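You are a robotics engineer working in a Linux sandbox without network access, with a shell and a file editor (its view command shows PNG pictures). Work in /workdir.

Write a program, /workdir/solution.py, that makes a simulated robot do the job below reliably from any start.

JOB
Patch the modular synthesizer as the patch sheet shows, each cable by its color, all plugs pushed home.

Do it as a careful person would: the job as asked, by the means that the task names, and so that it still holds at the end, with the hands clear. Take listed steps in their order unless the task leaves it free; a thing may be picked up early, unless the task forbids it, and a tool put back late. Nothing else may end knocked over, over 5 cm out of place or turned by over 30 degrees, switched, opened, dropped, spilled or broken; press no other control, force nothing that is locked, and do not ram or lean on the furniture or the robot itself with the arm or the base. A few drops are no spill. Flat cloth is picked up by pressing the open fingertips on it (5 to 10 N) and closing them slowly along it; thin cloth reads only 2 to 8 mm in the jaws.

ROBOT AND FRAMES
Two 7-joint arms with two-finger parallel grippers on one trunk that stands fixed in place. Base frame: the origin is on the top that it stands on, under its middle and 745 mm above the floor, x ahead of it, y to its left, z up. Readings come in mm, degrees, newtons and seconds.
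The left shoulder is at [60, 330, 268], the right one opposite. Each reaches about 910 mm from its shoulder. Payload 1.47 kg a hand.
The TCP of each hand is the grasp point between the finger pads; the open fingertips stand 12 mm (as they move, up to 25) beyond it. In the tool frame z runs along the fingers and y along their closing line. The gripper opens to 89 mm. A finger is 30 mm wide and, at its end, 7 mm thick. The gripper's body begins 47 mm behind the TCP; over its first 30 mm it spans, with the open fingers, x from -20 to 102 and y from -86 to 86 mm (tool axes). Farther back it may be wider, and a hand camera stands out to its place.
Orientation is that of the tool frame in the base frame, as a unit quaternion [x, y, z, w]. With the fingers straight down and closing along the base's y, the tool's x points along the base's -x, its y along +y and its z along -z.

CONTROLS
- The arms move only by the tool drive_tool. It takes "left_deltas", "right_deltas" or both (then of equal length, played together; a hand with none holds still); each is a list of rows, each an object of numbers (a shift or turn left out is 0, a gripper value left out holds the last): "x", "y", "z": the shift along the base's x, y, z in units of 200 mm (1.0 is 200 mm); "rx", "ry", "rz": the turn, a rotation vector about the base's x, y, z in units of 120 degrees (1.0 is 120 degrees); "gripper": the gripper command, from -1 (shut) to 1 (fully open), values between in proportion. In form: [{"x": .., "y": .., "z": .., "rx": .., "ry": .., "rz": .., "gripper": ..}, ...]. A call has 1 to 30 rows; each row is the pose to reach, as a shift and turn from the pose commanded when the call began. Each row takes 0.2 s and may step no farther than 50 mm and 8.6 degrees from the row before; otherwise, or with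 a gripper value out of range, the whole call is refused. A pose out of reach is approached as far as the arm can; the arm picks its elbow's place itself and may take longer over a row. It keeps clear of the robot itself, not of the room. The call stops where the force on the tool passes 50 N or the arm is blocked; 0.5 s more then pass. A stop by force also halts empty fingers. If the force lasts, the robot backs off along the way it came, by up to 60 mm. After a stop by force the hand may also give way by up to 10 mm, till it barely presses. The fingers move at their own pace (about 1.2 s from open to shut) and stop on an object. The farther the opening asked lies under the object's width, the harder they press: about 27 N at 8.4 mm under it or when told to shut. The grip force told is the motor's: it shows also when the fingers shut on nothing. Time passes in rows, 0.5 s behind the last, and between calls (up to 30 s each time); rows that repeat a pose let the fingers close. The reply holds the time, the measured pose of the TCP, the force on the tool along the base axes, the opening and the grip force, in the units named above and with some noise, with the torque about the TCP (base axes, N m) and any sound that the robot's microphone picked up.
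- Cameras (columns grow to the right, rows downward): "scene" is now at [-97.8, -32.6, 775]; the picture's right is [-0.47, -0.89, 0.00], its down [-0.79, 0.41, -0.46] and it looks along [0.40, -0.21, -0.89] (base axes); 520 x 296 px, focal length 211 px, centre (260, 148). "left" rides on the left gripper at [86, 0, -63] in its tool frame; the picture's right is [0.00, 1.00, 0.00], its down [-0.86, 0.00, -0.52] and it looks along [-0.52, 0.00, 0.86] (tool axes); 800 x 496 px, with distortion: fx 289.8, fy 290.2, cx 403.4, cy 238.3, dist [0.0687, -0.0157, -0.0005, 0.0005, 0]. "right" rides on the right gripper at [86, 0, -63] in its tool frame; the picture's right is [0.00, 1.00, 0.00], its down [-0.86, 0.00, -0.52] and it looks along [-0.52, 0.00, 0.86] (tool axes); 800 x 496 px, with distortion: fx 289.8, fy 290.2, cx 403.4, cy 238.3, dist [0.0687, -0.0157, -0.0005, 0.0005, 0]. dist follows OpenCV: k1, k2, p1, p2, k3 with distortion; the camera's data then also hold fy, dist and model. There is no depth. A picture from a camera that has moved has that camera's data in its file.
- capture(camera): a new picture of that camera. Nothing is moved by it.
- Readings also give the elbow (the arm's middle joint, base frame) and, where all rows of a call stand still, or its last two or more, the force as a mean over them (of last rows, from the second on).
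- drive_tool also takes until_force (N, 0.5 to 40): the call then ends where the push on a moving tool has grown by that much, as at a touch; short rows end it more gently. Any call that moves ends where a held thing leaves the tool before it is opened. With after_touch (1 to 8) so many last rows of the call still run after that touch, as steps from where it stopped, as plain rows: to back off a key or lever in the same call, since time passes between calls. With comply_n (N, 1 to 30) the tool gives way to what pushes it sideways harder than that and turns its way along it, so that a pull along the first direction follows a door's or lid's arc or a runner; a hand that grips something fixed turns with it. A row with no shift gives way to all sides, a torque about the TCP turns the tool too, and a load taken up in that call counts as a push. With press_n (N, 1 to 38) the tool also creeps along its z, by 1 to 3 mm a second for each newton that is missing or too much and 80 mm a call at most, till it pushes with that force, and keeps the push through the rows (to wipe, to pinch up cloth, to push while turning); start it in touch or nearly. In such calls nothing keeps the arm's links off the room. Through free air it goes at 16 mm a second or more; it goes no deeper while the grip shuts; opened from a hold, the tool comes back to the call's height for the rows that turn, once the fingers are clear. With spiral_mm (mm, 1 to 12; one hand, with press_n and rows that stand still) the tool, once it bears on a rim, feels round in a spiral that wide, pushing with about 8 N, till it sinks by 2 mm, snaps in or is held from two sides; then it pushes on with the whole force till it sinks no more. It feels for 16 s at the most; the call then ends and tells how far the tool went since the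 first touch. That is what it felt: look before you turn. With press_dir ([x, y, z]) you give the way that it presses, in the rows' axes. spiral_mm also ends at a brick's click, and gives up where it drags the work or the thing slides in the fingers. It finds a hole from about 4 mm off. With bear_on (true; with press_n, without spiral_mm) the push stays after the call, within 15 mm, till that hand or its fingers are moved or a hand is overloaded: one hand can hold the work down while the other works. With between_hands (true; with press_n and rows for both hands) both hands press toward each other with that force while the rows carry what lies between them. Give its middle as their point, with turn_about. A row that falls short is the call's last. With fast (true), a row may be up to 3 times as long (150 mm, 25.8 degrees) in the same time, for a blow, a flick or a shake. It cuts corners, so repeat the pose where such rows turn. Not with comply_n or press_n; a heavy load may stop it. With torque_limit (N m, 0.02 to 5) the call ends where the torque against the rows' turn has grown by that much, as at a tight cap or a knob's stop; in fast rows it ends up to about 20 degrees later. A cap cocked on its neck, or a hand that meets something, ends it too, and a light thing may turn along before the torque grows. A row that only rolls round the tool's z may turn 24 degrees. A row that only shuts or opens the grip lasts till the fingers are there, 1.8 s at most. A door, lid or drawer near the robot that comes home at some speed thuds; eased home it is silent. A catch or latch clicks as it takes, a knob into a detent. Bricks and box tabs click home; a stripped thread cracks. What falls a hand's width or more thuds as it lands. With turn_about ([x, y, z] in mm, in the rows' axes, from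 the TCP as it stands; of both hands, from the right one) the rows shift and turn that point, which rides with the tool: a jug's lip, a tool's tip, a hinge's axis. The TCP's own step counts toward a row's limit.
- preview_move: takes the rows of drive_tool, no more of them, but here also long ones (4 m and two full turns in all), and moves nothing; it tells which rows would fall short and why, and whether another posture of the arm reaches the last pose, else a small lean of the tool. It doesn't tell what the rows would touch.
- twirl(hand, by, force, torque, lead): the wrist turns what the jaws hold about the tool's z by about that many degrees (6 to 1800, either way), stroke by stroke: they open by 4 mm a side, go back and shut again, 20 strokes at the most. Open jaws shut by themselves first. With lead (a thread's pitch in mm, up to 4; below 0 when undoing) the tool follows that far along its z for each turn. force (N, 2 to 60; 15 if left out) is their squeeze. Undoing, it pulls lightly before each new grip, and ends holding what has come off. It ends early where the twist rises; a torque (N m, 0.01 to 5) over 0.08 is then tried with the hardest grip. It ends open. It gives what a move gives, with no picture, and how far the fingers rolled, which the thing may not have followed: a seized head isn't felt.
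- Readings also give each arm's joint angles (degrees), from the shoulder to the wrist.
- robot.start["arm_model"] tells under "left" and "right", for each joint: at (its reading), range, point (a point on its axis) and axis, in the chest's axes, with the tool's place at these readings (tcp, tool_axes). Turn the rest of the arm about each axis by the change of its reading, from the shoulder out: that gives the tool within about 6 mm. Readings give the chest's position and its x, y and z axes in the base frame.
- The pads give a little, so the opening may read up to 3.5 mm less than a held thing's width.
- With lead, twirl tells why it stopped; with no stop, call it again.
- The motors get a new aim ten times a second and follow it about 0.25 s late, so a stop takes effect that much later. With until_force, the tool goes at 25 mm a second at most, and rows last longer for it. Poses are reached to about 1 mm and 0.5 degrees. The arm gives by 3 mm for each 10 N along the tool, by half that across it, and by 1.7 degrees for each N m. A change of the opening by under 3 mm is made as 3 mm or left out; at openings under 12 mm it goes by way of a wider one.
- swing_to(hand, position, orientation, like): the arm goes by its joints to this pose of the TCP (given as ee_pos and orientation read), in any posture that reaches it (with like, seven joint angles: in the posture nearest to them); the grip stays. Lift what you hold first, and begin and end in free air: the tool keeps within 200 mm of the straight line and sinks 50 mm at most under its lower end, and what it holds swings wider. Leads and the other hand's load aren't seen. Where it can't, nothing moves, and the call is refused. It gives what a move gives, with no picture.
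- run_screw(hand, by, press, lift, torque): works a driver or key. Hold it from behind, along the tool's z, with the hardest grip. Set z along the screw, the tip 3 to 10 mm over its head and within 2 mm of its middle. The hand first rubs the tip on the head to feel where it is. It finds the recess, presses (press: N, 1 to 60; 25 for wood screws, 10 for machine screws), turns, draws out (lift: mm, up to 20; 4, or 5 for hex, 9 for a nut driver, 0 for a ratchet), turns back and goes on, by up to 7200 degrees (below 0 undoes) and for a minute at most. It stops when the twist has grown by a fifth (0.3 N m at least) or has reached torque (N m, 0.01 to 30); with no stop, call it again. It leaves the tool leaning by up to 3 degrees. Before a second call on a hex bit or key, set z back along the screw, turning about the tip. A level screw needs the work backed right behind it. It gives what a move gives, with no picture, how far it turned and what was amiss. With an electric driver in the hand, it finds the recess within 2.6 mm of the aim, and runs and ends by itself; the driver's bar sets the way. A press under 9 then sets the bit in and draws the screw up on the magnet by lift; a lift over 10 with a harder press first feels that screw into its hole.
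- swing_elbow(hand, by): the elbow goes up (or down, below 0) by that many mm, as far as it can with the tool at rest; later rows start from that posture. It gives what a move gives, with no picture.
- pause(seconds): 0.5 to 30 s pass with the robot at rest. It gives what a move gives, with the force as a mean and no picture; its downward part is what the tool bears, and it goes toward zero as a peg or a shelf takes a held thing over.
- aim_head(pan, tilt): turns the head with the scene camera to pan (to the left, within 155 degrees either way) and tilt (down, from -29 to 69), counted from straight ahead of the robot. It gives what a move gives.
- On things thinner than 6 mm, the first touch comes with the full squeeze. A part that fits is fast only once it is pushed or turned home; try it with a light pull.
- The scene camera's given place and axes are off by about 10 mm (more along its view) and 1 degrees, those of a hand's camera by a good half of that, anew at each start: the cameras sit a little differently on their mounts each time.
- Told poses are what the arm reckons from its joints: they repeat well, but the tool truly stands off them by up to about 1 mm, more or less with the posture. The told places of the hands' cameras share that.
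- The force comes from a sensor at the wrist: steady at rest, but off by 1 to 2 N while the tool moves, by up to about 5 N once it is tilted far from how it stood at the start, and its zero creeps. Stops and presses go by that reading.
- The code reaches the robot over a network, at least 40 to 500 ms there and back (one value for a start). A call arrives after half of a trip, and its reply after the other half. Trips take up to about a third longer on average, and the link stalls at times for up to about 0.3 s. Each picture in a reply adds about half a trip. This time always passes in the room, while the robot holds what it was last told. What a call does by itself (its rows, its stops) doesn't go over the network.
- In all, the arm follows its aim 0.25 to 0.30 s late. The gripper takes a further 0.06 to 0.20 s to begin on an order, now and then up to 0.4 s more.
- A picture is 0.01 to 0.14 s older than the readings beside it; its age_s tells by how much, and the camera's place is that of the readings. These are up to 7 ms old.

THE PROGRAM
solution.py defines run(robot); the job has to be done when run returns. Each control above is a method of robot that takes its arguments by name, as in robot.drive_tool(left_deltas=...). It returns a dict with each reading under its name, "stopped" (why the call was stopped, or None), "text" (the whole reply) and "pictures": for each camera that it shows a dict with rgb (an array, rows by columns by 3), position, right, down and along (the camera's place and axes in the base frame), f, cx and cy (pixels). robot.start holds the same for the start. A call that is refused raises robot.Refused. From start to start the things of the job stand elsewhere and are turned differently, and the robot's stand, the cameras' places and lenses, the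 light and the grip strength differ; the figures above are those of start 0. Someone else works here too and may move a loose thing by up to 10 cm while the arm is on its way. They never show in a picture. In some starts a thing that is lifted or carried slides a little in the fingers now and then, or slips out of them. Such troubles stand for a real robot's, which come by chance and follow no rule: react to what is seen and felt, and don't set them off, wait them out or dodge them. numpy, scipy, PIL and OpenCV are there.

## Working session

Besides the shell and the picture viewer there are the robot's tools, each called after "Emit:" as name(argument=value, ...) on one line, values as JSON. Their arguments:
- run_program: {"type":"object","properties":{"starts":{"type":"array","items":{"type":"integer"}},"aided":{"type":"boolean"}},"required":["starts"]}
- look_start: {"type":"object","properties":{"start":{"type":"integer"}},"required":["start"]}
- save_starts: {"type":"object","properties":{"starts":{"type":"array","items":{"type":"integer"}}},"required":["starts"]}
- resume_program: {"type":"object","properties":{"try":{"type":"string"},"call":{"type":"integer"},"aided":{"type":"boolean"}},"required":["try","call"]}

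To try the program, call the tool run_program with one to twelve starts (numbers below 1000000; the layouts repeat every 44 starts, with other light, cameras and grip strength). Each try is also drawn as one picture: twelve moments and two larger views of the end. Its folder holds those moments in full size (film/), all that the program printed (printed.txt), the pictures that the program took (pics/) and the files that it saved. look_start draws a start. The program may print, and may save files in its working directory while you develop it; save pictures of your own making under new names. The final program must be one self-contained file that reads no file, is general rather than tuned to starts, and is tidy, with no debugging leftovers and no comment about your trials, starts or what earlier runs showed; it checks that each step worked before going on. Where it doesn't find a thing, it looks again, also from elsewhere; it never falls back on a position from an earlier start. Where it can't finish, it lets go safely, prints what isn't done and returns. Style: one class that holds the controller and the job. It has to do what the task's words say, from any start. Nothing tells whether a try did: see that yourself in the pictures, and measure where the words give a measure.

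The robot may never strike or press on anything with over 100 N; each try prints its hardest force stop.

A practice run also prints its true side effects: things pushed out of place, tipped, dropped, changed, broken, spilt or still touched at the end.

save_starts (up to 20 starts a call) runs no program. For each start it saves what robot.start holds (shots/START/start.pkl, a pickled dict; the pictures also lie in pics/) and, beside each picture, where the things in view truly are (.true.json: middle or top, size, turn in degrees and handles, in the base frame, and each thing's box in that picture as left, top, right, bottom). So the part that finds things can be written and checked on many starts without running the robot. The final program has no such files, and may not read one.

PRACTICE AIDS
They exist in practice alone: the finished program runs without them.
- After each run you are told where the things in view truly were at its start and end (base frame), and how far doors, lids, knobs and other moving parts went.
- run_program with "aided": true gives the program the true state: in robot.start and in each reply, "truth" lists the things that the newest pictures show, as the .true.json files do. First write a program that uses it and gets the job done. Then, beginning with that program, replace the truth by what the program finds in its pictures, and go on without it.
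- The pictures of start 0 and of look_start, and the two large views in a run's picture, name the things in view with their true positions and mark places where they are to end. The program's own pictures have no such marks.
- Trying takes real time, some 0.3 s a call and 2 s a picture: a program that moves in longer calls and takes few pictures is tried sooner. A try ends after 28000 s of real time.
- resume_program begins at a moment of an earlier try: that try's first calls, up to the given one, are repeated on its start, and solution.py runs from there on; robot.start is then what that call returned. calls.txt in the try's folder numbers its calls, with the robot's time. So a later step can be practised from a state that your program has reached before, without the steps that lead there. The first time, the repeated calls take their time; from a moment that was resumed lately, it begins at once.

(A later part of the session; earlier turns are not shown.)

Emit:
run_program(starts=[10,11,13,15], aided=true)

```text
start 10: the program ran to its end; ended at 1325 s after 719 calls; force stops 0; side effects: none; picture: runs/020_start10/film.png
truly, at the start (base frame, mm): red synth cable middle [318.0, 77.0, 11.0]; red synth plug middle [210.0, 99.0, 14.0], turned -93.0 degrees; yellow synth cable middle [290.0, -515.0, 11.0]; yellow synth plug middle [182.0, -492.0, 14.0], turned -93.0 degrees; yellow synth plug middle [180.0, -526.0, 14.0], turned -93.0 degrees; green synth cable middle [321.0, 145.0, 11.0]; green synth plug middle [213.0, 167.0, 14.0], turned -93.0 degrees; green synth plug middle [211.0, 133.0, 14.0], turned -93.0 degrees; blue synth cable middle [287.0, -583.0, 11.0]; blue synth plug middle [178.0, -560.0, 14.0], turned -93.0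 degrees; blue synth plug middle [177.0, -594.0, 14.0], turned -93.0 degrees; pink synth cable middle [314.0, 9.0, 11.0]; patch sheet middle [559.0, -117.0, 133.0], turned -87.0 degrees; modular synthesizer middle [257.0, -251.0, 38.0], turned -93.0 degrees; synth kit board middle [284.0, -219.0, 5.0], turned -93.0 degrees
truly, at the end (base frame, mm): red synth cable middle [254.0, -226.0, 88.0]; red synth plug middle [248.0, -267.0, 65.0], turned -91.0 degrees; red synth plug middle [250.0, -235.0, 65.0], turned 101.0 degrees; yellow synth cable middle [253.0, -333.0, 75.0]; yellow synth plug middle [247.0, -299.0, 65.0], turned -63.0 degrees; yellow synth plug middle [242.0, -395.0, 65.0], turned 107.0 degrees; green synth cable middle [244.0, -382.0, 73.0]; green synth plug middle [244.0, -363.0, 65.0], turned -70.0 degrees; green synth plug middle [198.0, -408.0, 65.0], turned 109.0 degrees; blue synth cable middle [242.0, -187.0, 82.0]; blue synth plug middle [204.0, -281.0, 65.0], turned -112.0 degrees; blue synth plug middle [254.0, -139.0, 65.0], turned 88.0 degrees; pink synth cable middle [240.0, -193.0, 96.0]; pink synth plug middle [257.0, -75.0, 65.0], turned 96.0 degrees; pink synth plug middle [245.0, -331.0, 65.0], turned -105.0 degrees; patch sheet middle [559.0, -117.0, 133.0], turned -87.0 degrees
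truly, parts that move: piano eighth octave c key slides from 0 (shut) to 10 (open) mm: -0 at the start, -0 to -0 on the way, -0 at the end; piano seventh octave b key slides from 0 (shut) to 10 (open) mm: -0 at the start, -0 to -0 on the way, -0 at the end; piano seventh octave a key slides from 0 (shut) to 10 (open) mm: -0 at the start, -0 to -0 on the way, -0 at the end; piano seventh octave g key slides from 0 (shut) to 10 (open) mm: -0 at the start, -0 to -0 on the way, -0 at the end; piano seventh octave a sharp key slides from 0 (shut) to 10 (open) mm: -0 at the start, -0 to -0 on the way, -0 at the end; piano seventh octave g sharp key slides from 0 (shut) to 10 (open) mm: -0 at the start, -0 to -0 on the way, -0 at the end; piano seventh octave f key slides from 0 (shut) to 10 (open) mm: -0 at the start, -0 to -0 on the way, -0 at the end; piano seventh octave e key slides from 0 (shut) to 10 (open) mm: -0 at the start, -0 to -0 on the way, -0 at the end
Setback: the plug in FILTER OUT isn't home.
Setback: the plug in ENVELOPE OUT isn't home.
All cables are patched and pushed home.

start 11: the program ran to its end; ended at 1622 s after 844 calls; force stops 2, the hardest at 50 N; side effects: none; picture: runs/020_start11/film.png
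truly, at the start (base frame, mm): red synth cable middle [296.0, -10.0, 11.0]; red synth plug middle [186.0, 2.0, 14.0], turned -87.0 degrees; red synth plug middle [187.0, -32.0, 14.0], turned -88.0 degrees; yellow synth cable middle [321.0, -602.0, 11.0]; yellow synth plug middle [211.0, -589.0, 14.0], turned -88.0 degrees; yellow synth plug middle [213.0, -623.0, 14.0], turned -88.0 degrees; green synth cable middle [292.0, 58.0, 11.0]; green synth plug middle [183.0, 70.0, 14.0], turned -87.0 degrees; green synth plug middle [184.0, 36.0, 14.0], turned -88.0 degrees; blue synth cable middle [324.0, -670.0, 11.0]; blue synth plug middle [214.0, -657.0, 14.0], turned -87.0 degrees; blue synth plug middle [216.0, -691.0, 14.0], turned -88.0 degrees; pink synth cable middle [298.0, -78.0, 11.0]; pink synth plug middle [189.0, -66.0, 14.0], turned -87.0 degrees; pink synth plug middle [190.0, -100.0, 14.0], turned -88.0 degrees; patch sheet middle [584.0, -199.0, 133.0], turned -89.0 degrees
truly, at the end (base frame, mm): red synth cable middle [283.0, -325.0, 81.0]; red synth plug middle [256.0, -325.0, 65.0], turned 89.0 degrees; red synth plug middle [257.0, -357.0, 65.0], turned 101.0 degrees; yellow synth cable middle [239.0, -407.0, 88.0]; yellow synth plug middle [259.0, -389.0, 65.0], turned 142.0 degrees; green synth cable middle [192.0, -464.0, 95.0]; green synth plug middle [219.0, -503.0, 65.0], turned 56.0 degrees; green synth plug middle [261.0, -453.0, 65.0], turned 140.0 degrees; blue synth cable middle [189.0, -296.0, 70.0]; blue synth plug middle [252.0, -229.0, 65.0], turned -84.0 degrees; blue synth plug middle [214.0, -375.0, 65.0], turned 106.0 degrees; pink synth cable middle [249.0, -283.0, 105.0]; pink synth plug middle [249.0, -166.0, 65.0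], turned 83.0 degrees; pink synth plug middle [260.0, -421.0, 65.0], turned -98.0 degrees; synth kit board middle [288.0, -307.0, 5.0], turned -88.0 degrees; modular synthesizer middle [264.0, -341.0, 38.0], turned -88.0 degrees
truly, parts that move: piano eighth octave c key slides from 0 (shut) to 10 (open) mm: -0 at the start, -0 to -0 on the way, -0 at the end; piano seventh octave b key slides from 0 (shut) to 10 (open) mm: -0 at the start, -0 to -0 on the way, -0 at the end; piano seventh octave a key slides from 0 (shut) to 10 (open) mm: -0 at the start, -0 to -0 on the way, -0 at the end; piano seventh octave g key slides from 0 (shut) to 10 (open) mm: -0 at the start, -0 to -0 on the way, -0 at the end
Setback: the pin doesn't find FILTER OUT.
Setback: the plug in FILTER OUT isn't home.
Setback: the plug in FILTER OUT isn't home.
All cables are patched and pushed home.

start 13: the program ran to its end; ended at 1318 s after 690 calls; force stops 0; side effects: none; picture: runs/020_start13/film.png
truly, at the start (base frame, mm): red synth cable middle [283.0, 2.0, 11.0]; yellow synth cable middle [326.0, -589.0, 11.0]; yellow synth plug middle [216.0, -579.0, 14.0], turned -86.0 degrees; yellow synth plug middle [218.0, -613.0, 14.0], turned -86.0 degrees; green synth cable middle [278.0, 70.0, 11.0]; blue synth cable middle [330.0, -657.0, 11.0]; blue synth plug middle [221.0, -647.0, 14.0], turned -86.0 degrees; blue synth plug middle [223.0, -681.0, 14.0], turned -86.0 degrees; pink synth cable middle [288.0, -66.0, 11.0]; patch sheet middle [577.0, -218.0, 133.0], turned -90.0 degrees; synth kit board middle [284.0, -296.0, 5.0], turned -86.0 degrees; yellow band t-shirt middle [312.0, 258.0, 35.0], its own corners (two of the hem, then the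 upper outer ends) [[354.0, 284.0, 1.0], [314.0, 247.0, 1.0], [199.0, 285.0, 1.0], [282.0, 294.0, 1.0]], the middle of its top edge [280.0, 279.0, 59.0], 16% lying open; modular synthesizer middle [262.0, -330.0, 38.0], turned -86.0 degrees
truly, at the end (base frame, mm): red synth cable middle [277.0, -314.0, 80.0]; red synth plug middle [253.0, -315.0, 65.0], turned 126.0 degrees; red synth plug middle [255.0, -347.0, 65.0], turned 108.0 degrees; yellow synth cable middle [293.0, -453.0, 78.0]; yellow synth plug middle [264.0, -474.0, 65.0], turned -52.0 degrees; yellow synth plug middle [258.0, -379.0, 65.0], turned -168.0 degrees; green synth cable middle [267.0, -477.0, 74.0]; green synth plug middle [262.0, -442.0, 65.0], turned -47.0 degrees; green synth plug middle [222.0, -493.0, 65.0], turned 55.0 degrees; blue synth cable middle [245.0, -305.0, 79.0]; blue synth plug middle [246.0, -219.0, 65.0], turned 91.0 degrees; blue synth plug middle [212.0, -366.0, 65.0], turned 92.0 degrees; pink synth cable middle [235.0, -280.0, 90.0]; pink synth plug middle [242.0, -155.0, 65.0], turned 82.0 degrees; pink synth plug middle [260.0, -410.0, 65.0], turned -120.0 degrees; synth kit board middle [285.0, -296.0, 5.0], turned -86.0 degrees
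truly, parts that move: piano eighth octave c key slides from 0 (shut) to 10 (open) mm: -0 at the start, -0 to -0 on the way, -0 at the end; piano seventh octave b key slides from 0 (shut) to 10 (open) mm: -0 at the start, -0 to -0 on the way, -0 at the end; piano seventh octave a key slides from 0 (shut) to 10 (open) mm: -0 at the start, -0 to -0 on the way, -0 at the end; piano seventh octave g key slides from 0 (shut) to 10 (open) mm: -0 at the start, -0 to -0 on the way, -0 at the end; piano seventh octave g sharp key slides from 0 (shut) to 10 (open) mm: -0 at the start, -0 to -0 on the way, -0 at the end; piano seventh octave f key slides from 0 (shut) to 10 (open) mm: -0 at the start, -0 to -0 on the way, -0 at the end; piano seventh octave f sharp key slides from 0 (shut) to 10 (open) mm: -0 at the start, -0 to -0 on the way, -0 at the end; piano seventh octave a sharp key slides from 0 (shut) to 10 (open) mm: -0 at the start, -0 to -0 on the way, -0 at the end
All cables are patched and pushed home.

start 15: the program ran to its end; ended at 1336 s after 760 calls; force stops 0; side effects: none; picture: runs/020_start15/film.png
truly, at the start (base frame, mm): red synth cable middle [323.0, 32.0, 11.0]; yellow synth cable middle [305.0, -560.0, 11.0]; yellow synth plug middle [196.0, -539.0, 14.0], turned -92.0 degrees; yellow synth plug middle [195.0, -573.0, 14.0], turned -92.0 degrees; green synth cable middle [325.0, 100.0, 11.0]; blue synth cable middle [303.0, -628.0, 11.0]; blue synth plug middle [194.0, -607.0, 14.0], turned -92.0 degrees; blue synth plug middle [193.0, -641.0, 14.0], turned -92.0 degrees; pink synth cable middle [321.0, -36.0, 11.0]; patch sheet middle [567.0, -219.0, 133.0], turned -88.0 degrees; synth kit board middle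 [294.0, -264.0, 5.0], turned -92.0 degrees; modular synthesizer middle [268.0, -296.0, 38.0], turned -92.0 degrees; yellow band t-shirt middle [312.0, 308.0, 35.0], its own corners (two of the hem, then the upper outer ends) [[354.0, 334.0, 1.0], [314.0, 297.0, 1.0], [199.0, 335.0, 1.0], [282.0, 344.0, 1.0]], the middle of its top edge [280.0, 329.0, 59.0], 16% lying open
truly, at the end (base frame, mm): red synth cable middle [283.0, -296.0, 83.0]; red synth plug middle [259.0, -312.0, 65.0], turned -85.0 degrees; red synth plug middle [260.0, -280.0, 65.0], turned 103.0 degrees; yellow synth cable middle [260.0, -389.0, 77.0]; yellow synth plug middle [258.0, -344.0, 65.0], turned -61.0 degrees; yellow synth plug middle [255.0, -440.0, 65.0], turned 104.0 degrees; green synth cable middle [249.0, -425.0, 73.0]; green synth plug middle [256.0, -408.0, 65.0], turned -55.0 degrees; green synth plug middle [210.0, -455.0, 65.0], turned 65.0 degrees; blue synth cable middle [215.0, -254.0, 86.0]; blue synth plug middle [215.0, -327.0, 65.0], turned -80.0 degrees; blue synth plug middle [263.0, -184.0, 65.0], turned 104.0 degrees; pink synth cable middle [241.0, -247.0, 100.0]; pink synth plug middle [265.0, -120.0, 65.0], turned 128.0 degrees; pink synth plug middle [257.0, -376.0, 65.0], turned -116.0 degrees; synth kit board middle [294.0, -264.0, 5.0], turned -92.0 degrees
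truly, parts that move: piano eighth octave c key slides from 0 (shut) to 10 (open) mm: -0 at the start, -0 to -0 on the way, -0 at the end; piano seventh octave b key slides from 0 (shut) to 10 (open) mm: -0 at the start, -0 to -0 on the way, -0 at the end; piano seventh octave a key slides from 0 (shut) to 10 (open) mm: -0 at the start, -0 to -0 on the way, -0 at the end; piano seventh octave g key slides from 0 (shut) to 10 (open) mm: -0 at the start, -0 to -0 on the way, -0 at the end; piano seventh octave a sharp key slides from 0 (shut) to 10 (open) mm: -0 at the start, -0 to -0 on the way, -0 at the end; piano seventh octave g sharp key slides from 0 (shut) to 10 (open) mm: -0 at the start, -0 to -0 on the way, -0 at the end; piano seventh octave f key slides from 0 (shut) to 10 (open) mm: -0 at the start, -0 to -0 on the way, -0 at the end; piano seventh octave e key slides from 0 (shut) to 10 (open) mm: -0 at the start, -0 to -0 on the way, -0 at the end
All cables are patched and pushed home.
```

```bash
cd /workdir; sed -i "s/re.search('thud|crack|limit at \\\\d+/re.search(r'thud|crack|limit at \\\\d+/" dev/sum.py; python3 dev/sum.py 020; grep -h "limit at" runs/020_*/log.txt | cut -c1-200
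```

```text
020_start10 t1324 B30 j2 B30s j13 R30 j5 R R30 j6 Y30 j10 Y30 j7 R R [#396 the plug in FILTER OUT isn't home.] P30 j0 P30 j8 G30 j14 G30-s j9 [#669 the plug in ENVELOPE OUT isn't home.]
     snaps [17, 13, 11, 31, 23, 22, 18, 27, 14, 8] spirals [14, 8, 8]
020_start11 t1621 B30 j13 B30 j2 R30 j5 R30 j6 Y30 j10 Y30 j7 L8,0 <#337 limit at 50> miss#340 miss#354 miss#368 <#380 limit at 50> miss#383 [#384 the pin doesn't find FILTER OUT.] ASIDE#401 Y90 Y48-s j7 [#498 the plug in FILTER OUT isn't home.] [#546 the plug in FILTER OUT isn't home.] DRAW#548 j7 P30 j0 P30 j8 G30 j14 G40-s j9
     snaps [20, 15, 20, 15, 15, 18, 15, 19, 16, 27] spirals [3, 5, 4, 3, 12, 13, 4, 11, 8, 5, 18, 11]
020_start13 t1318 B30 j2 B30 j13 R30 j5 R30 j6 Y30 j10 Y30 j10 Y30 j7 P30 j0 P40 j8 G30 j14 G40-s j9
     snaps [15, 20, 18, 19, 22, 23, 34, 22, 12, 9] spirals [5, 4, 4, 5, 17, 4, 4, 4, 4]
020_start15 t1335 B30 j2 B30 j13 R30 j5 R R30 j6 Y30 j10 Y30 j7 R P30 j0 ASIDE#462 DRAW#474 j0 ASIDE#520 DRAW#532 j0 P40 j8 G30 j14 G40-s j9
     snaps [14, 19, 22, 13, 11, 16, 19, 13, 10, 16] spirals [18, 11, 12, 8, 10]
   #337 t680 r3 [ 292.5 -387.8   82.6] [ 2.8 43.4  0.7] F [ 0.8 -0.5  1.5] o 9.1 q [32, 10, -40, 138, -2, 77, -12] {'press_n': 7, 'press_dir': [0, 0, -1], 'spiral_mm': 3.5} STOP 3 the force on the too
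   #380 t734 r3 [ 280.8 -385.4   82.8] [ 2.7 38.5 -0. ] F [ 0.5 -0.6  0.9] o 9.1 q [36, 2, -44, 144, -6, 73, -7] {'press_n': 7, 'press_dir': [0, 0, -1], 'spiral_mm': 3.5} STOP 3 the force on the tool 
```

```bash
cd /workdir && ls && python3 dev/sum.py 020 && python3 dev/st.py 020 && wc -l dev/core.py
```

```text
dev
pics
runs
shots
solution.py
start0
tmp
020_start10 t1324 B30 j2 B30s j13 R30 j5 R R30 j6 Y30 j10 Y30 j7 R R [#396 the plug in FILTER OUT isn't home.] P30 j0 P30 j8 G30 j14 G30-s j9 [#669 the plug in ENVELOPE OUT isn't home.]
     snaps [17, 13, 11, 31, 23, 22, 18, 27, 14, 8] spirals [14, 8, 8]
020_start11 t1621 B30 j13 B30 j2 R30 j5 R30 j6 Y30 j10 Y30 j7 L8,0 <#337 limit at 50> miss#340 miss#354 miss#368 <#380 limit at 50> miss#383 [#384 the pin doesn't find FILTER OUT.] ASIDE#401 Y90 Y48-s j7 [#498 the plug in FILTER OUT isn't home.] [#546 the plug in FILTER OUT isn't home.] DRAW#548 j7 P30 j0 P30 j8 G30 j14 G40-s j9
     snaps [20, 15, 20, 15, 15, 18, 15, 19, 16, 27] spirals [3, 5, 4, 3, 12, 13, 4, 11, 8, 5, 18, 11]
020_start13 t1318 B30 j2 B30 j13 R30 j5 R30 j6 Y30 j10 Y30 j10 Y30 j7 P30 j0 P40 j8 G30 j14 G40-s j9
     snaps [15, 20, 18, 19, 22, 23, 34, 22, 12, 9] spirals [5, 4, 4, 5, 17, 4, 4, 4, 4]
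020_start15 t1335 B30 j2 B30 j13 R30 j5 R R30 j6 Y30 j10 Y30 j7 R P30 j0 ASIDE#462 DRAW#474 j0 ASIDE#520 DRAW#532 j0 P40 j8 G30 j14 G40-s j9
     snaps [14, 19, 22, 13, 11, 16, 19, 13, 10, 16] spirals [18, 11, 12, 8, 10]
== 020_start10
#55 blu 2 30 q0.8 T1 L1 y 1.6 [-0.4  0.3  6.7] 4s w6.9 
#92 blu 13 30 q0.8 T1 L1 y 2.1 [-0.2 -0.1  9.1] 3s w8.7 
     seat 52.3 0.78 65.0 True
#184 red 5 30 q0.7 T1 L2 y 2.2 [-0.2 -0.1  6.2] 3s w6.0 
#221 red 6 30 q0.7 T1 L1 y 1.4 [-0.5  0.   6.2] 3s w8.4 
#302 yel 10 30 q0.1 T1 L0 y 2.0 [-0.2  0.2  9.1] 3s w7.0 
#367 yel 7 30 q0.8 T1 L1 y 1.4 [0.8 0.2 3.9] 14s w10.9 
     seat 56.2 0.72 65.0 False
     seat 56.5 0.77 65.0 True
#480 pin 0 30 q0.5 T1 L1 y 1.5 [-0.8 -0.2  9.3] 2s w6.9 
#517 pin 8 30 q0.5 T1 L2 y 1.9 [-0.2  0.   9.4] 3s w7.5 
     seat 58.0 0.43 65.0 True
#605 gre 14 30 q0.2 T1 L3 y 0.9 [-0.8  0.7  4.5] 8s w6.7 
#644 gre 9 30 q0.2 T1 L4 y 1.2 [-0.4  0.7  1.8] 8s w10.2 
     seat 60.3 0.78 65.0 False
     seat 52.5 0.75 65.0 True
== 020_start11
#55 blu 13 30 q1.0 T1 L0 y -0.9 [ 1.  -0.4  6.3] 3s w9.1 
#93 blu 2 30 q1.0 T1 L1 y -1.1 [ 0.4 -0.9  6.1] 5s w8.3 
#173 red 5 30 q1.0 T1 L0 y -1.4 [ 0.3 -0.2  5.4] 4s w9.3 
#211 red 6 30 q0.8 T1 L-2 y -1.0 [ 0.5 -0.3  5.2] 3s w7.7 
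#296 yel 10 30 q0.8 T1 L-3 y -1.2 [-2.4  0.3  4.4] 12s w7.7 
#335 yel 7 30 q0.5 T1 L8,0 y -1.5 [9.7 0.6 6.3] 13s w0.2 False
#350 yel 7 30 q0.4 T36 L0 y 2.5 [-3.1 -0.2  8.8] 2s w0.3 False
#364 yel 7 30 q0.5 T37 L0 y 2.5 [3.2 0.2 7.2] 3s w-0.1 False
#378 yel 7 30 q0.4 T43 L0 y 2.5 [0.2 3.2 9.4] 4s w0.2 False
#467 yel 7 48 q0.8 T0 L2 y -1.9 [-2.4 -0.4  4.2] 11s w8.5 
     seat 58.0 0.24 68.0 False
     seat 57.4 0.26 68.0 False
#563 yel 7 dr q0.9 T1 L1 y -1.5 [ 0.5 -1.4  3.5] 8s w9.6 
#628 pin 0 30 q0.9 T1 L-1 y -2.0 [ 0.2 -0.7  6.1] 5s w8.3 
#666 pin 8 30 q0.8 T1 L-1 y -1.4 [-0.1  1.1  4.3] 18s w10.1 
#754 gre 14 30 q0.6 T1 L1 y -1.9 [ 0.1 -0.5  9.4] 3s w5.3 
#792 gre 9 40 q0.9 T1 L-1 y -2.4 [-1.6 -0.2  4.8] 11s w8.6 
== 020_start13
#55 blu 2 30 q1.0 T2 L1 y -1.4 [-4.3 -0.2  8.4] 5s w8.4 
#93 blu 13 30 q0.9 T1 L-0 y -0.8 [-0.6 -0.5  5.6] 4s w8.4 
     seat 54.0 0.93 65.0 True
#174 red 5 30 q1.0 T1 L2 y -1.9 [0.4 0.5 5.8] 4s w9.6 
#212 red 6 30 q0.9 T1 L1 y -1.4 [0.1 0.1 4.8] 5s w9.3 
#298 yel 10 30 q0.9 T6 L4 y -1.2 [ 0.1 -0.3  8.5] 17s w3.6 
#351 yel 10 30 q1.0 T1 L-1 y -1.4 [0.1 0.6 7.9] 4s w6.8 
#389 yel 7 30 q0.9 T2 L-4 y -1.0 [0.2 0.2 8.4] 2s w6.4 
#478 pin 0 30 q0.9 T1 L0 y 0.6 [ 0.4 -0.7  6.3] 4s w6.8 
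#517 pin 8 40 q0.9 T0 L0 y -1.8 [-0.5 -0.7  9.2] 3s w7.1 
#603 gre 14 30 q0.7 T2 L4 y -2.0 [-0.4  0.   4.8] 4s w7.1 
#641 gre 9 40 q0.9 T1 L4 y -2.2 [ 0.6 -0.8  5.3] 4s w7.6 
     seat 52.5 0.70 65.0 True
== 020_start15
#55 blu 2 30 q0.9 T2 L0 y 1.5 [2.1 1.8 4. ] 18s w9.4 
#93 blu 13 30 q0.9 T0 L0 y 1.2 [ 0.1 -0.2  8.5] 3s w7.5 
#189 red 5 30 q0.9 T1 L-3 y 1.1 [ 1.7 -0.6  4. ] 11s w9.5 
#227 red 6 30 q0.9 T0 L-1 y 1.2 [ 2.1 -0.8  4.9] 12s w10.2 
     seat 53.5 0.79 65.0 True
#307 yel 10 30 q0.8 T1 L-0 y 1.1 [ 1.4 -0.8  4.5] 8s w8.9 
#359 yel 7 30 q0.8 T1 L-1 y 1.0 [ 0.  -0.6  4.9] 10s w10.0 
#436 pin 0 30 q0.8 T1 L0 y 1.2 [-0.1 -0.2  8. ] 3s w6.5 
#494 pin 0 dr q0.9 T1 L-0 y 1.0 [0.3 0.2 9.1] 2s w5.7 
#552 pin 0 dr q0.9 T1 L1 y 1.2 [ 0.5 -0.2  9.1] 3s w5.7 
#589 pin 8 40 q0.9 T1 L-1 y 1.9 [0.1 0.2 9.1] 2s w6.1 
#673 gre 14 30 q0.7 T1 L1 y 0.9 [-0.5  0.6  9.1] 3s w6.1 
#710 gre 9 40 q0.8 T1 L-0 y 1.2 [ 0.  -0.4  5.6] 4s w7.8 
1356 dev/core.py
```

```bash
cd /workdir && sed -n 1,470p dev/core.py
```

```text
"""Patch a modular synthesizer as its patch sheet shows.

The left hand's camera reads the sheet; the right hand does the rest. It takes a plug
with the fingers leaning far over, so that the plug can be stood upright, lifts the cable
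till it hangs free, and lays the other plug down where that one can be taken in turn.
Both pins are first set lightly into their jacks, so that the first can be drawn out
again if the second is out of reach; then each plug is pushed home by its boot.

Lengths are in mm, angles in degrees. A hand's pose is (x, y, z, yaw, tilt, roll): yaw
is the bearing of its camera side, and tilt leans the wrist toward that side. A plug is
given by the middle of its barrel's front face and by its axis toward the tip.
"""
from collections import Counter, namedtuple
from contextlib import suppress
from itertools import product
from types import SimpleNamespace

import cv2
import numpy as np
from scipy.ndimage import gaussian_filter
from scipy.optimize import least_squares
from scipy.spatial.transform import Rotation

UP = np.array([0.0, 0.0, 1.0])

# The panel, from the middle of its long row of jacks: x toward the knobs, y to the left.
JACK_NAMES = ("CLOCK GATE", "CLOCK RESET", "WOBBLE SINE", "WOBBLE SQUARE", "OSCILLATOR PITCH",
              "OSCILLATOR RAMP", "FILTER IN", "FILTER OUT", "ENVELOPE GATE", "ENVELOPE OUT",
              "AMPLIFIER IN", "AMPLIFIER OUT", "OSCILLATOR PULSE", "FILTER SWEEP",
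              "AMPLIFIER LEVEL")
JACKS = np.array([(176 - 32 * k) * 1j for k in range(12)] + [-44 + 32j, -44 - 32j, -44 - 160j])
KNOBS = 52 + 1j * np.arange(-160, 161, 64)
CASE_FRONT, CASE_BACK, CASE_SIDE, PANEL_SIDE = -80, 95, 204, 192
BOARD_FRONT, BOARD_BACK, BOARD_RIGHT, BOARD_LEFT = -102, 167, -367, 433
BOARD_Z, PANEL_Z, CHEEK_Z, KNOB_Z = 9.0, 54.8, 58.0, 67.0
SHEET_LEAN = 30.0

# A plug and its cable.
PIN, BARREL, BOOT, RADIUS = 14.0, 26.0, 10.0, 5.0
PIN_RADIUS, CABLE = 1.75, 340.0
UNSEATED, FIRM_PUSH = 5.0, 41.0
# Per colour: lowest and highest hue, and the saturation at which it counts half.
COLOURS = {"red": (-22, 8, 0.42), "yellow": (42, 68, 0.5), "green": (105, 175, 0.35),
           "blue": (203, 238, 0.48), "pink": (-85, -24, 0.28)}

# The hand.
FULL_OPENING, PLUG_OPENING = 88.7, 19.0
PAD_HALF_WIDTH, PAD_END = 16.0, 25.0
WRIST_BACK, WRIST_ASIDE, WRIST_NEAREST = 247.0, 76.0, 150.0
TRAVEL_Z, HANG_Z = 185.0, 505.0

# A grasp: the angle between the fingers and the plug, the TCP's way behind the barrel's
# front, by how much the closing jaws turn the plug, whether the camera is on the cable's
# side, and how far above the plug's underside the fingertips may come to rest.
Grasp = namedtuple("Grasp", "lean back skew flip spare", defaults=(0, False, 3.0))
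PATCHING_GRASPS = ([Grasp(30, 30), Grasp(40, 29)]
                   + [Grasp(*how, skew) for how in ((30, 30), (40, 29)) for skew in (16, -16)]
                   + [Grasp(48, 26, skew) for skew in (0, 16, -16)])
CARRYING_GRASPS = [Grasp(lean, 14, 0, flip, spare) for lean, spare in ((90, 3), (70, 3), (110, 3), (90, 4))
                   for flip in (False, True)]


def unit(vector):
    return vector / np.linalg.norm(vector, axis=-1, keepdims=True)


def wrap(angle):
    return (angle + 180) % 360 - 180


def bearing(vector):
    return np.degrees(np.arctan2(vector[1], vector[0]))


def turn(yaw, tilt=0.0, roll=0.0):
    return Rotation.from_euler("ZYX", [yaw, tilt, roll], degrees=True).as_matrix()


def tool_axes(pose):
    return turn(*pose[3:]) * [1, -1, -1]


def make_pose(point, yaw, tilt):
    return np.array([*point, yaw, tilt, 0.0])


def raised(pose, by):
    return pose + [0, 0, by, 0, 0, 0]


def drawn_back(pose, by):
    """The pose shifted level toward its camera's side."""
    return pose + [*(by * turn(pose[3])[:, 0]), 0, 0, 0]


def plane(origin, yaw=0.0, tilt=0.0):
    return SimpleNamespace(origin=np.array(origin, float), axes=turn(yaw, tilt), yaw=yaw)


def on_plane(frame, spots, height=0.0):
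    """Points in space for spots (x + iy) of a plane."""
    spots = np.asarray(spots)
    local = np.stack([spots.real, spots.imag, np.full(spots.shape, height)], -1)
    return frame.origin + local @ frame.axes.T


def in_plane(frame, points):
    local = (points - frame.origin) @ frame.axes
    return local[..., 0] + 1j * local[..., 1]


def lattice(half_x, half_y, step):
    return (np.arange(-half_x, half_x + step / 2, step)[:, None]
            + 1j * np.arange(-half_y, half_y + step / 2, step))


def barrel_middle(plug):
    return plug.front - BARREL / 2 * plug.axis


def boot_end(plug):
    return plug.front - (BARREL + BOOT) * plug.axis


def pitch(plug):
    return np.degrees(np.arcsin(-plug.axis[2]))


def swung(plug, yaw, tilt=0.0):
    """The plug turned about the middle of its barrel."""
    axis = turn(bearing(plug.axis) + yaw, pitch(plug) + tilt)[:, 0]
    return SimpleNamespace(**{**vars(plug), "front": barrel_middle(plug) + BARREL / 2 * axis, "axis": axis})


def reversed_ends(plug):
    """The front and axis of a plug that fills the same place the other way round."""
    return plug.front - 30 * plug.axis, -plug.axis


def underside(plug):
    """The height of the plug's lowest point."""
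    return min(plug.front[2] + min(0, -BARREL * plug.axis[2]) - RADIUS * np.hypot(*plug.axis[:2]),
               plug.front[2] + PIN * plug.axis[2] - PIN_RADIUS)


def pad_reach(angle):
    """How far the pads reach from the TCP in a direction at that angle to the fingers."""
    return PAD_END * abs(np.cos(np.radians(angle))) + PAD_HALF_WIDTH * abs(np.sin(np.radians(angle)))


def drawn_round(way, side, floor):
    """How a plug ends up whose cable is laid out on that floor, that way and then to that side.

    Gives the shift from where its tip was set down to its barrel's middle, and its cable's way.
    """
    along, aside, twist = (11, 4, 8) if floor == PANEL_Z else (17, 25, 26)
    return way * (along + 1j * aside * side), way * np.exp(1j * np.radians(twist * side))


def hand_shell(opening):
    """Points on the outside of the gripper and its camera, in the tool frame."""
    inner = opening / 2
    boxes = [(-16, 16, inner, inner + 7, -15, PAD_END), (-10, 10, inner, inner + 12, -15, 10),
             (-8, 8, inner, inner + 20, -25, -15), (-8, 8, inner, inner + 36, -35, -26),
             (-8, 8, inner, inner + 53, -60, -37), (-18, 30, 0, 52, -110, -50),
             (-38, 38, 0, 45, -200, -140), (-58, -18, 0, 15, -130, -85),
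             (74, 96, 0, 20, -105, -71), (96, 112, 0, 20, -105, -88)]
    half = np.concatenate([
        np.stack(np.meshgrid(*[np.linspace(low, high, 2 + int((high - low) // 9))
                               for low, high in np.reshape(box, (3, 2))]), -1).reshape(-1, 3)
        for box in boxes])
    return np.concatenate([half, half * [1, -1, 1]])


def project(view, points):
    local = (points - view.place) @ view.axes
    depth = np.maximum(local[..., 2], 1e-3)
    x, y = local[..., 0] / depth, local[..., 1] / depth
    k1, k2, p1, p2, k3 = view.dist
    r = np.minimum(x * x + y * y, 3.0)
    gain = 1 + r * (k1 + r * (k2 + r * k3))
    xy = np.clip(x * y, -2, 2)
    bent = np.stack([x * gain + 2 * p1 * xy + p2 * (r + 2 * np.minimum(x * x, r)),
                     y * gain + 2 * p2 * xy + p1 * (r + 2 * np.minimum(y * y, r))], -1)
    return np.clip(bent * view.focal + view.centre, -9999, 9999)


def sample(view, image, points):
    """The image's values at a 2-D array of points; NaN where they aren't in view."""
    return cv2.remap(image, project(view, points).astype(np.float32), None, cv2.INTER_LINEAR,
                     borderMode=cv2.BORDER_CONSTANT, borderValue=(np.nan,) * 3)


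def stain(view, colour):
    """How much each pixel is of that colour (0 to 1); NaN behind the fingers."""
    if colour not in view.stains:
        balanced = cv2.GaussianBlur(view.rgb / view.white.astype(np.float32), (0, 0), 0.6)
        hue, saturation, value = cv2.split(cv2.cvtColor(balanced, cv2.COLOR_RGB2HSV))
        low, high, half = COLOURS[colour]
        inside = (high - low) / 2 - abs(wrap(hue - (low + high) / 2))
        share = (np.clip(0.5 + inside / 4, 0, 1) * np.clip(0.5 + (saturation - half) / 0.3, 0, 1)
                 * np.clip((saturation * value - 8) / 10, 0, 1))
        strength = share * saturation * value
        share *= np.clip(2.2 * strength / (cv2.dilate(strength, np.ones((5, 5))) + 1e-3) - 0.55, 0, 1)
        view.stains[colour] = np.where(view.hidden, np.nan, share).astype(np.float32)
    return view.stains[colour]


def vividness(view, but=None):
    """Where the view shows any strong colour but the one given; NaN behind the fingers."""
    balanced = cv2.GaussianBlur(view.rgb / view.white.astype(np.float32), (0, 0), 0.6)
    vivid = np.ptp(balanced, axis=2) / (balanced.max(2) + 30) > 0.27
    if but:
        vivid &= cv2.dilate(np.nan_to_num(stain(view, but)), np.ones((5, 5))) < 0.3
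    return np.where(view.hidden, np.nan, vivid).astype(np.float32)


def peaks(score, spots, floor, apart):
    """The spots of the score's local maxima, between the lattice's points."""
    def between(before, here, after):
        return (before - after) / (2 * (before - 2 * here + after) - 1e-9)

    top = (score == cv2.dilate(score, np.ones((apart, apart)))) & (score > floor)
    step = (spots[1, 0] - spots[0, 0]).real
    return np.array([spots[i, j] + step * (between(*score[i - 1:i + 2, j])
                                           + 1j * between(*score[i, j - 1:j + 2]))
                     for i, j in np.argwhere(top[1:-1, 1:-1]) + 1], complex)


def find_rings(view, frame, spots):
    """Empty jacks: flat rings with a dark hole."""
    step = (spots[1, 0] - spots[0, 0]).real
    radius = abs(lattice(8.0, 8.0, step))
    inside = (radius < 8.3).astype(np.float32)
    blur = np.clip(0.8 * np.linalg.norm(frame.origin - view.place) / view.focal[0], 0.35, 0.8)
    shapes = [inside] + [cv2.GaussianBlur((radius < r) * 1.0, (0, 0), blur / step) * inside
                         for r in (6.0, 2.1)]
    basis, upper = np.linalg.qr(np.reshape(shapes, (3, -1)).T)
    basis = (basis * np.sign(np.diag(upper))).T.reshape(3, *radius.shape).astype(np.float32)
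    image = np.nan_to_num(sample(view, view.rgb.mean(2), on_plane(frame, spots)) - 100)
    level, ring, hole = (cv2.filter2D(image, -1, kernel) for kernel in basis)
    spread = abs(cv2.filter2D(image * image, -1, inside) - level ** 2) + 4 * inside.sum()
    explained = (ring ** 2 + hole ** 2) / spread * (hole < -0.1 * abs(ring))
    return peaks(explained, spots, 0.6, len(radius) // 2)


def find_dots(view, frame, spots):
    """The coloured dots of the sheet's diagram."""
    radius = abs(lattice(13.0, 13.0, (spots[1, 0] - spots[0, 0]).real))
    disc, around = radius < 6, (radius > 10) & (radius < 13)
    saturation = np.ptp(view.rgb, axis=2) / (view.rgb.max(2) + 20)
    image = np.nan_to_num(sample(view, saturation, on_plane(frame, spots)))
    score = cv2.filter2D(image, -1, (disc / disc.sum() - around / around.sum()).astype(np.float32))
    return peaks(score, spots, 0.13, len(radius))


def match_layout(view, frame, marks, slack, within):
    """Lay the panel's pattern of jacks and stripes over marks seen in a plane.

    Its scale may be off by the slack, and its middle lies within that way of the origin.
    The layout is `gain * JACKS + shift`; `found` maps jacks to their marks.
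    """
    first, second = np.triu_indices(len(marks), 1)
    one, other = np.nonzero(abs(JACKS[:, None] - JACKS) > 60)
    gain = (marks[first] - marks[second])[:, None] / (JACKS[one] - JACKS[other])
    shift = marks[first][:, None] - gain * JACKS[one]
    likely = (abs(np.log(abs(gain))) < slack) & (abs(np.angle(gain)) < 0.6) & (abs(shift) < within)
    gain, shift = gain[likely][:20000, None], shift[likely][:20000, None]
    if not len(gain):
        return None
    gaps = abs((gain * JACKS + shift)[..., None] - marks)
    hits = np.clip(1.5 - gaps.min(2) / 4, 0, 1).sum(1)
    seams = (np.arange(-60, 80, 20)[:, None] + 1j * np.arange(128, -129, -64)).ravel()
    shade = np.log(view.rgb.mean(2) + 10)
    left, right = (sample(view, shade, on_plane(frame, gain * (seams + side) + shift))
                   for side in (7j, -7j))
    contrast = (right - left) * np.tile([2, -2, 2, -2, 2], 7)
    stripes = np.nan_to_num(np.clip(contrast, -1, 1)).mean(1)
    best = (hits + 8 * stripes).argmax()
    found = {k: marks[gap.argmin()] for k, gap in enumerate(gaps[best]) if gap.min() < 5}
    if len(found) < 4 or stripes[best] < 0.3:
        return None
    gain, shift = np.polyfit(JACKS[list(found)], list(found.values()), 1)
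    return SimpleNamespace(gain=gain, shift=shift, found=found, frame=frame,
                           score=hits[best] + 8 * stripes[best])


def colour_cast(view, layout):
    """The colour of the light modules, which stands for white."""
    spots = lattice(12, 24, 4).ravel() + 26 + 1j * np.array([[96], [-32], [-160]])
    points = on_plane(layout.frame, layout.gain * spots + layout.shift)
    colours = sample(view, view.rgb, points).reshape(-1, 3)
    colours = colours[np.isfinite(colours).all(1)] + 1
    return np.median(colours / colours.mean(1, keepdims=True), 0)


def outline_gap(view, pixels, front, axis, with_cable):
    """How far the pixels lie outside the plug's outline."""
    across = unit(np.cross(axis, front - view.place))
    angles = np.linspace(0, 2 * np.pi, 12, endpoint=False)[:, None]
    ring = np.cos(angles) * across + np.sin(angles) * np.cross(axis, across)
    parts = [((0, RADIUS), (BARREL, RADIUS)), ((BARREL, 4.0), (BARREL + BOOT, 2.7))]
    if with_cable:
        parts.append(((BARREL + BOOT, 2.0), (BARREL + BOOT + 12, 2.0)))
    gaps = []
    for part in parts:
        corners = project(view, np.concatenate([front - back * axis + r * ring for back, r in part]))
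        hull = corners[cv2.convexHull(corners.astype(np.float32), returnPoints=False)[:, 0]]
        edges = np.roll(hull, -1, 0) - hull
        normals = edges[:, ::-1] * [1, -1] / (np.linalg.norm(edges, axis=1, keepdims=True) + 1e-9)
        gaps.append((pixels @ normals.T - (hull * normals).sum(1)).max(1))
    return np.min(gaps, 0)


def plug_window(view, colour, front, axis, margin):
    """The visible pixels on and round a plug, their stain, and the plug's visible share."""
    ends = project(view, np.array([front, front - (BARREL + BOOT) * axis]))
    scale = view.focal[0] / np.linalg.norm(front - view.place)
    reach = min((RADIUS + margin) * scale * 1.6, 80)
    image = stain(view, colour)
    if (ends < 0).any() or (ends >= image.shape[::-1]).any():
        return None
    low = np.maximum(ends.min(0) - reach, 0).astype(int)
    high = np.minimum(ends.max(0) + reach, image.shape[::-1]).astype(int)
    pixels = np.stack(np.meshgrid(*map(np.arange, low, high)), -1).reshape(-1, 2)
    values = image[pixels[:, 1], pixels[:, 0]]
    gap = outline_gap(view, pixels, front, axis, False)
    behind = (pixels - ends[1]) @ unit(ends[1] - ends[0] + 1e-6) > 0
    keep = (gap < margin * scale) & np.isfinite(values) & ~(behind & (gap > 0))
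    if keep[gap < 0].sum() < max(0.7 * (gap < 0).sum(), 20):
        return None
    return SimpleNamespace(view=view, pixels=pixels[keep], values=values[keep], gap=gap[keep])


def fit_plug(views, colour, front, axis, sigma, upward=UP):
    """Fit the plug's outline to its colour in the views.

    `sigma` tells how far it may be off: along, aside, upward, and its axis aside and upward.
    """
    aside = unit(np.cross(upward, axis))
    basis = np.array([axis, aside, np.cross(axis, aside)])

    def posed(change):
        return front + change[:3] @ basis, unit(axis + np.radians(change[3:]) @ basis[1:])

    def misfit(change, windows, softness):
        gaps = [outline_gap(w.view, w.pixels, *posed(change), True) for w in windows]
        return np.concatenate([0.3 * (0.5 - 0.5 * np.tanh(gap / softness) - w.values)
                               for gap, w in zip(gaps, windows)] + [change / sigma])

    def windows_at(change, margin):
        return [w for view in views if (w := plug_window(view, colour, *posed(change), margin))]

    change = np.zeros(5)
    for margin, softness in ((9, 2.5), (4, 1.2)):
        change = change + least_squares(
            lambda step, *args: misfit(change + step - 1, *args), np.ones(5), diff_step=0.02,
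            args=(windows_at(change, margin), softness), max_nfev=12, xtol=3e-3).x - 1
    qualities = [w.values[w.gap < -0.7].mean() - w.values[w.gap > 1].mean()
                 for w in windows_at(change, 3.5) if (w.gap < -0.7).any() and (w.gap > 1).any()]
    front, axis = posed(change)
    return SimpleNamespace(colour=colour, front=front, axis=axis, views=len(qualities),
                           quality=np.mean(qualities) if qualities else 0.0, change=change)


def see_pin(views, front, axis):
    """Compare the pin of a plug that rides with the camera to the plug given, as of the last view.

    Gives how far the pin lies to the picture's right, and how far its tip leans toward the
    camera, which shows in its length. Its outline stays in place while the background changes.
    """
    along, across = np.arange(-8, 26, 0.125), np.arange(-6, 6.1, 0.125)
    sight = unit(front - views[-1].place)
    slant = sight @ axis / np.linalg.norm(np.cross(sight, axis))
    points = front + along[:, None, None] * axis + np.outer(across, unit(np.cross(sight, axis)))
    strips = np.nan_to_num([sample(views[-1], view.rgb / view.white.astype(np.float32), points)
                            for view in views])
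    chroma = np.ptp(strips, axis=3) / (strips.max(3) + 8)
    ends, flanks = (
        np.minimum(np.linalg.norm(gaussian_filter(np.log(strips + 15), (0, 3, 2.5, 0), order), axis=3), 0.1)
        for order in ((0, 1, 0, 0), (0, 0, 1, 0)))
    shaft = (np.sqrt(np.roll(flanks, 13, 2) * np.roll(flanks, -13, 2)) * (chroma < 0.55)).mean(0)
    k = np.argmax(shaft[(along > 5) & (along < 12)].mean(0) * (abs(across) < 2.6))
    fading = gaussian_filter(np.median(chroma[..., k - 5:k + 6].mean(2), 0), 4, order=1)
    rim = along[np.argmin(fading * (abs(along - RADIUS * slant) < 3))]
    cap = ends[..., k - 4:k + 5].mean(2) - 0.7 * np.minimum(ends[..., k - 24], ends[..., k + 24])
    cap *= (cap > 0) & (gaussian_filter((chroma[..., k] > 0.55) * 1.0, (0, 6)) < 0.05)
    ending = np.correlate(shaft[:, k], np.repeat([0, 1, 0, -1, 0], [8, 22, 14, 22, 15]) / 22, "same")
    leans = np.degrees((along - rim - PIN + RADIUS * slant - 0.1) / (RADIUS + PIN * slant + 2.3))
    score = (cap.mean(0) + ending) * (abs(leans) < 25)
    return across[k], leans[score.argmax()] if score.max() > 0.035 else 0.0


def plug_guesses(views, colour, middle):
    """Where the views agree on something of a lying plug's colour and shape; best first."""
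    spots, patch = lattice(210, 330, 1.5), lattice(30, 30, 1.5)
    kernels = []
    for yaw in range(0, 360, 15):
        local = patch * np.exp(-1j * np.radians(yaw))
        back, aside = 14 - local.real, abs(local.imag)
        radius = np.interp(back, [-1, 0, BARREL, BARREL + 1, BARREL + BOOT, 42], [0, 5, 5, 4, 2.5, 2])
        inside = (aside < radius) & (back < 42)
        around = ~inside & (aside < radius + 5) & (back > -7) & (back < BARREL + BOOT)
        kernels.append((yaw, (inside / inside.sum() - around / around.sum()).astype(np.float32)))
    guesses = []
    for height in (RADIUS, BOARD_Z + RADIUS, 25, 36, 48, PANEL_Z + RADIUS):
        level = plane([*middle[:2], height])
        layers = np.array([sample(view, stain(view, colour), on_plane(level, spots)) for view in views])
        seen = np.isfinite(layers).sum(0)
        image = (np.nansum(layers, 0) / np.maximum(seen, 2)).astype(np.float32)
        scores = np.array([cv2.filter2D(image, -1, kernel) for _, kernel in kernels])
        score = scores.max(0)
        for i, j in np.argwhere((score == cv2.dilate(score, np.ones((7, 7)))) & (score > 0.36)):
            axis = turn(kernels[scores[:, i, j].argmax()][0])[:, 0]
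            guesses.append((score[i, j], on_plane(level, spots[i, j]) + 14 * axis, axis))
    return [guess[1:] for guess in sorted(guesses, key=lambda guess: -guess[0])]


class Patcher:
    """Drives the robot through the job. A step that goes wrong raises RuntimeError."""

    def __init__(self, robot):
        self.robot = robot
        self.reading = robot.start
        self.yaw = {"left": -180.0, "right": -180.0}
        self.shoulder = (np.array(robot.start["chest position"])
                         + robot.start["arm_model"]["right"]["point"][0])
        self.mount = {"left": np.zeros(6), "right": np.zeros(6)}
        self.white = {"left": np.ones(3), "right": np.ones(3)}
        self.shell = hand_shell(PLUG_OPENING)
        self.sheet = None
        self.panel = None
        self.patch = {}
        self.plugged = {}
        self.snapped = set()
        self.home = set()
        self.vain_pushes = Counter()
        self.balks = Counter()
        self.rakes = Counter()
        self.last_seen = {}
        self.rests = {}
        self.missed = []
        self.poor_stations = []
        self.held = None
        self.off_centre = []

    # ---- the arms

    def pose(self, hand="right"):
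        axes = Rotation.from_quat(self.reading[hand + "_orientation"]).as_matrix()
        angles = Rotation.from_matrix(axes * [1, -1, -1]).as_euler("ZYX", degrees=True)
        angles[0] = self.yaw[hand] + wrap(angles[0] - self.yaw[hand])
        return np.array([*self.reading[hand + "_ee_pos"], *angles])

    def force(self):
        return np.array(self.reading["right_contact_force"])

    def drive(self, rows, hand="right", **options):
        self.reading = self.robot.drive_tool(**{hand + "_deltas": rows}, **options)
        return self.reading

    def rows(self, poses, hand="right"):
        here = self.pose(hand)
        rows, twist = [], np.zeros(3)
        for pose in poses:
            short = Rotation.from_matrix(tool_axes(pose) @ tool_axes(here).T).as_rotvec(degrees=True)
            twist = min(short, short - 360 * unit(short + 1e-9), key=lambda way: np.linalg.norm(way - twist))
            values = np.concatenate([(pose[:3] - here[:3]) / 200, twist / 120])
            rows.append(dict(zip(("x", "y", "z", "rx", "ry", "rz"), values.tolist())))
        return rows
```

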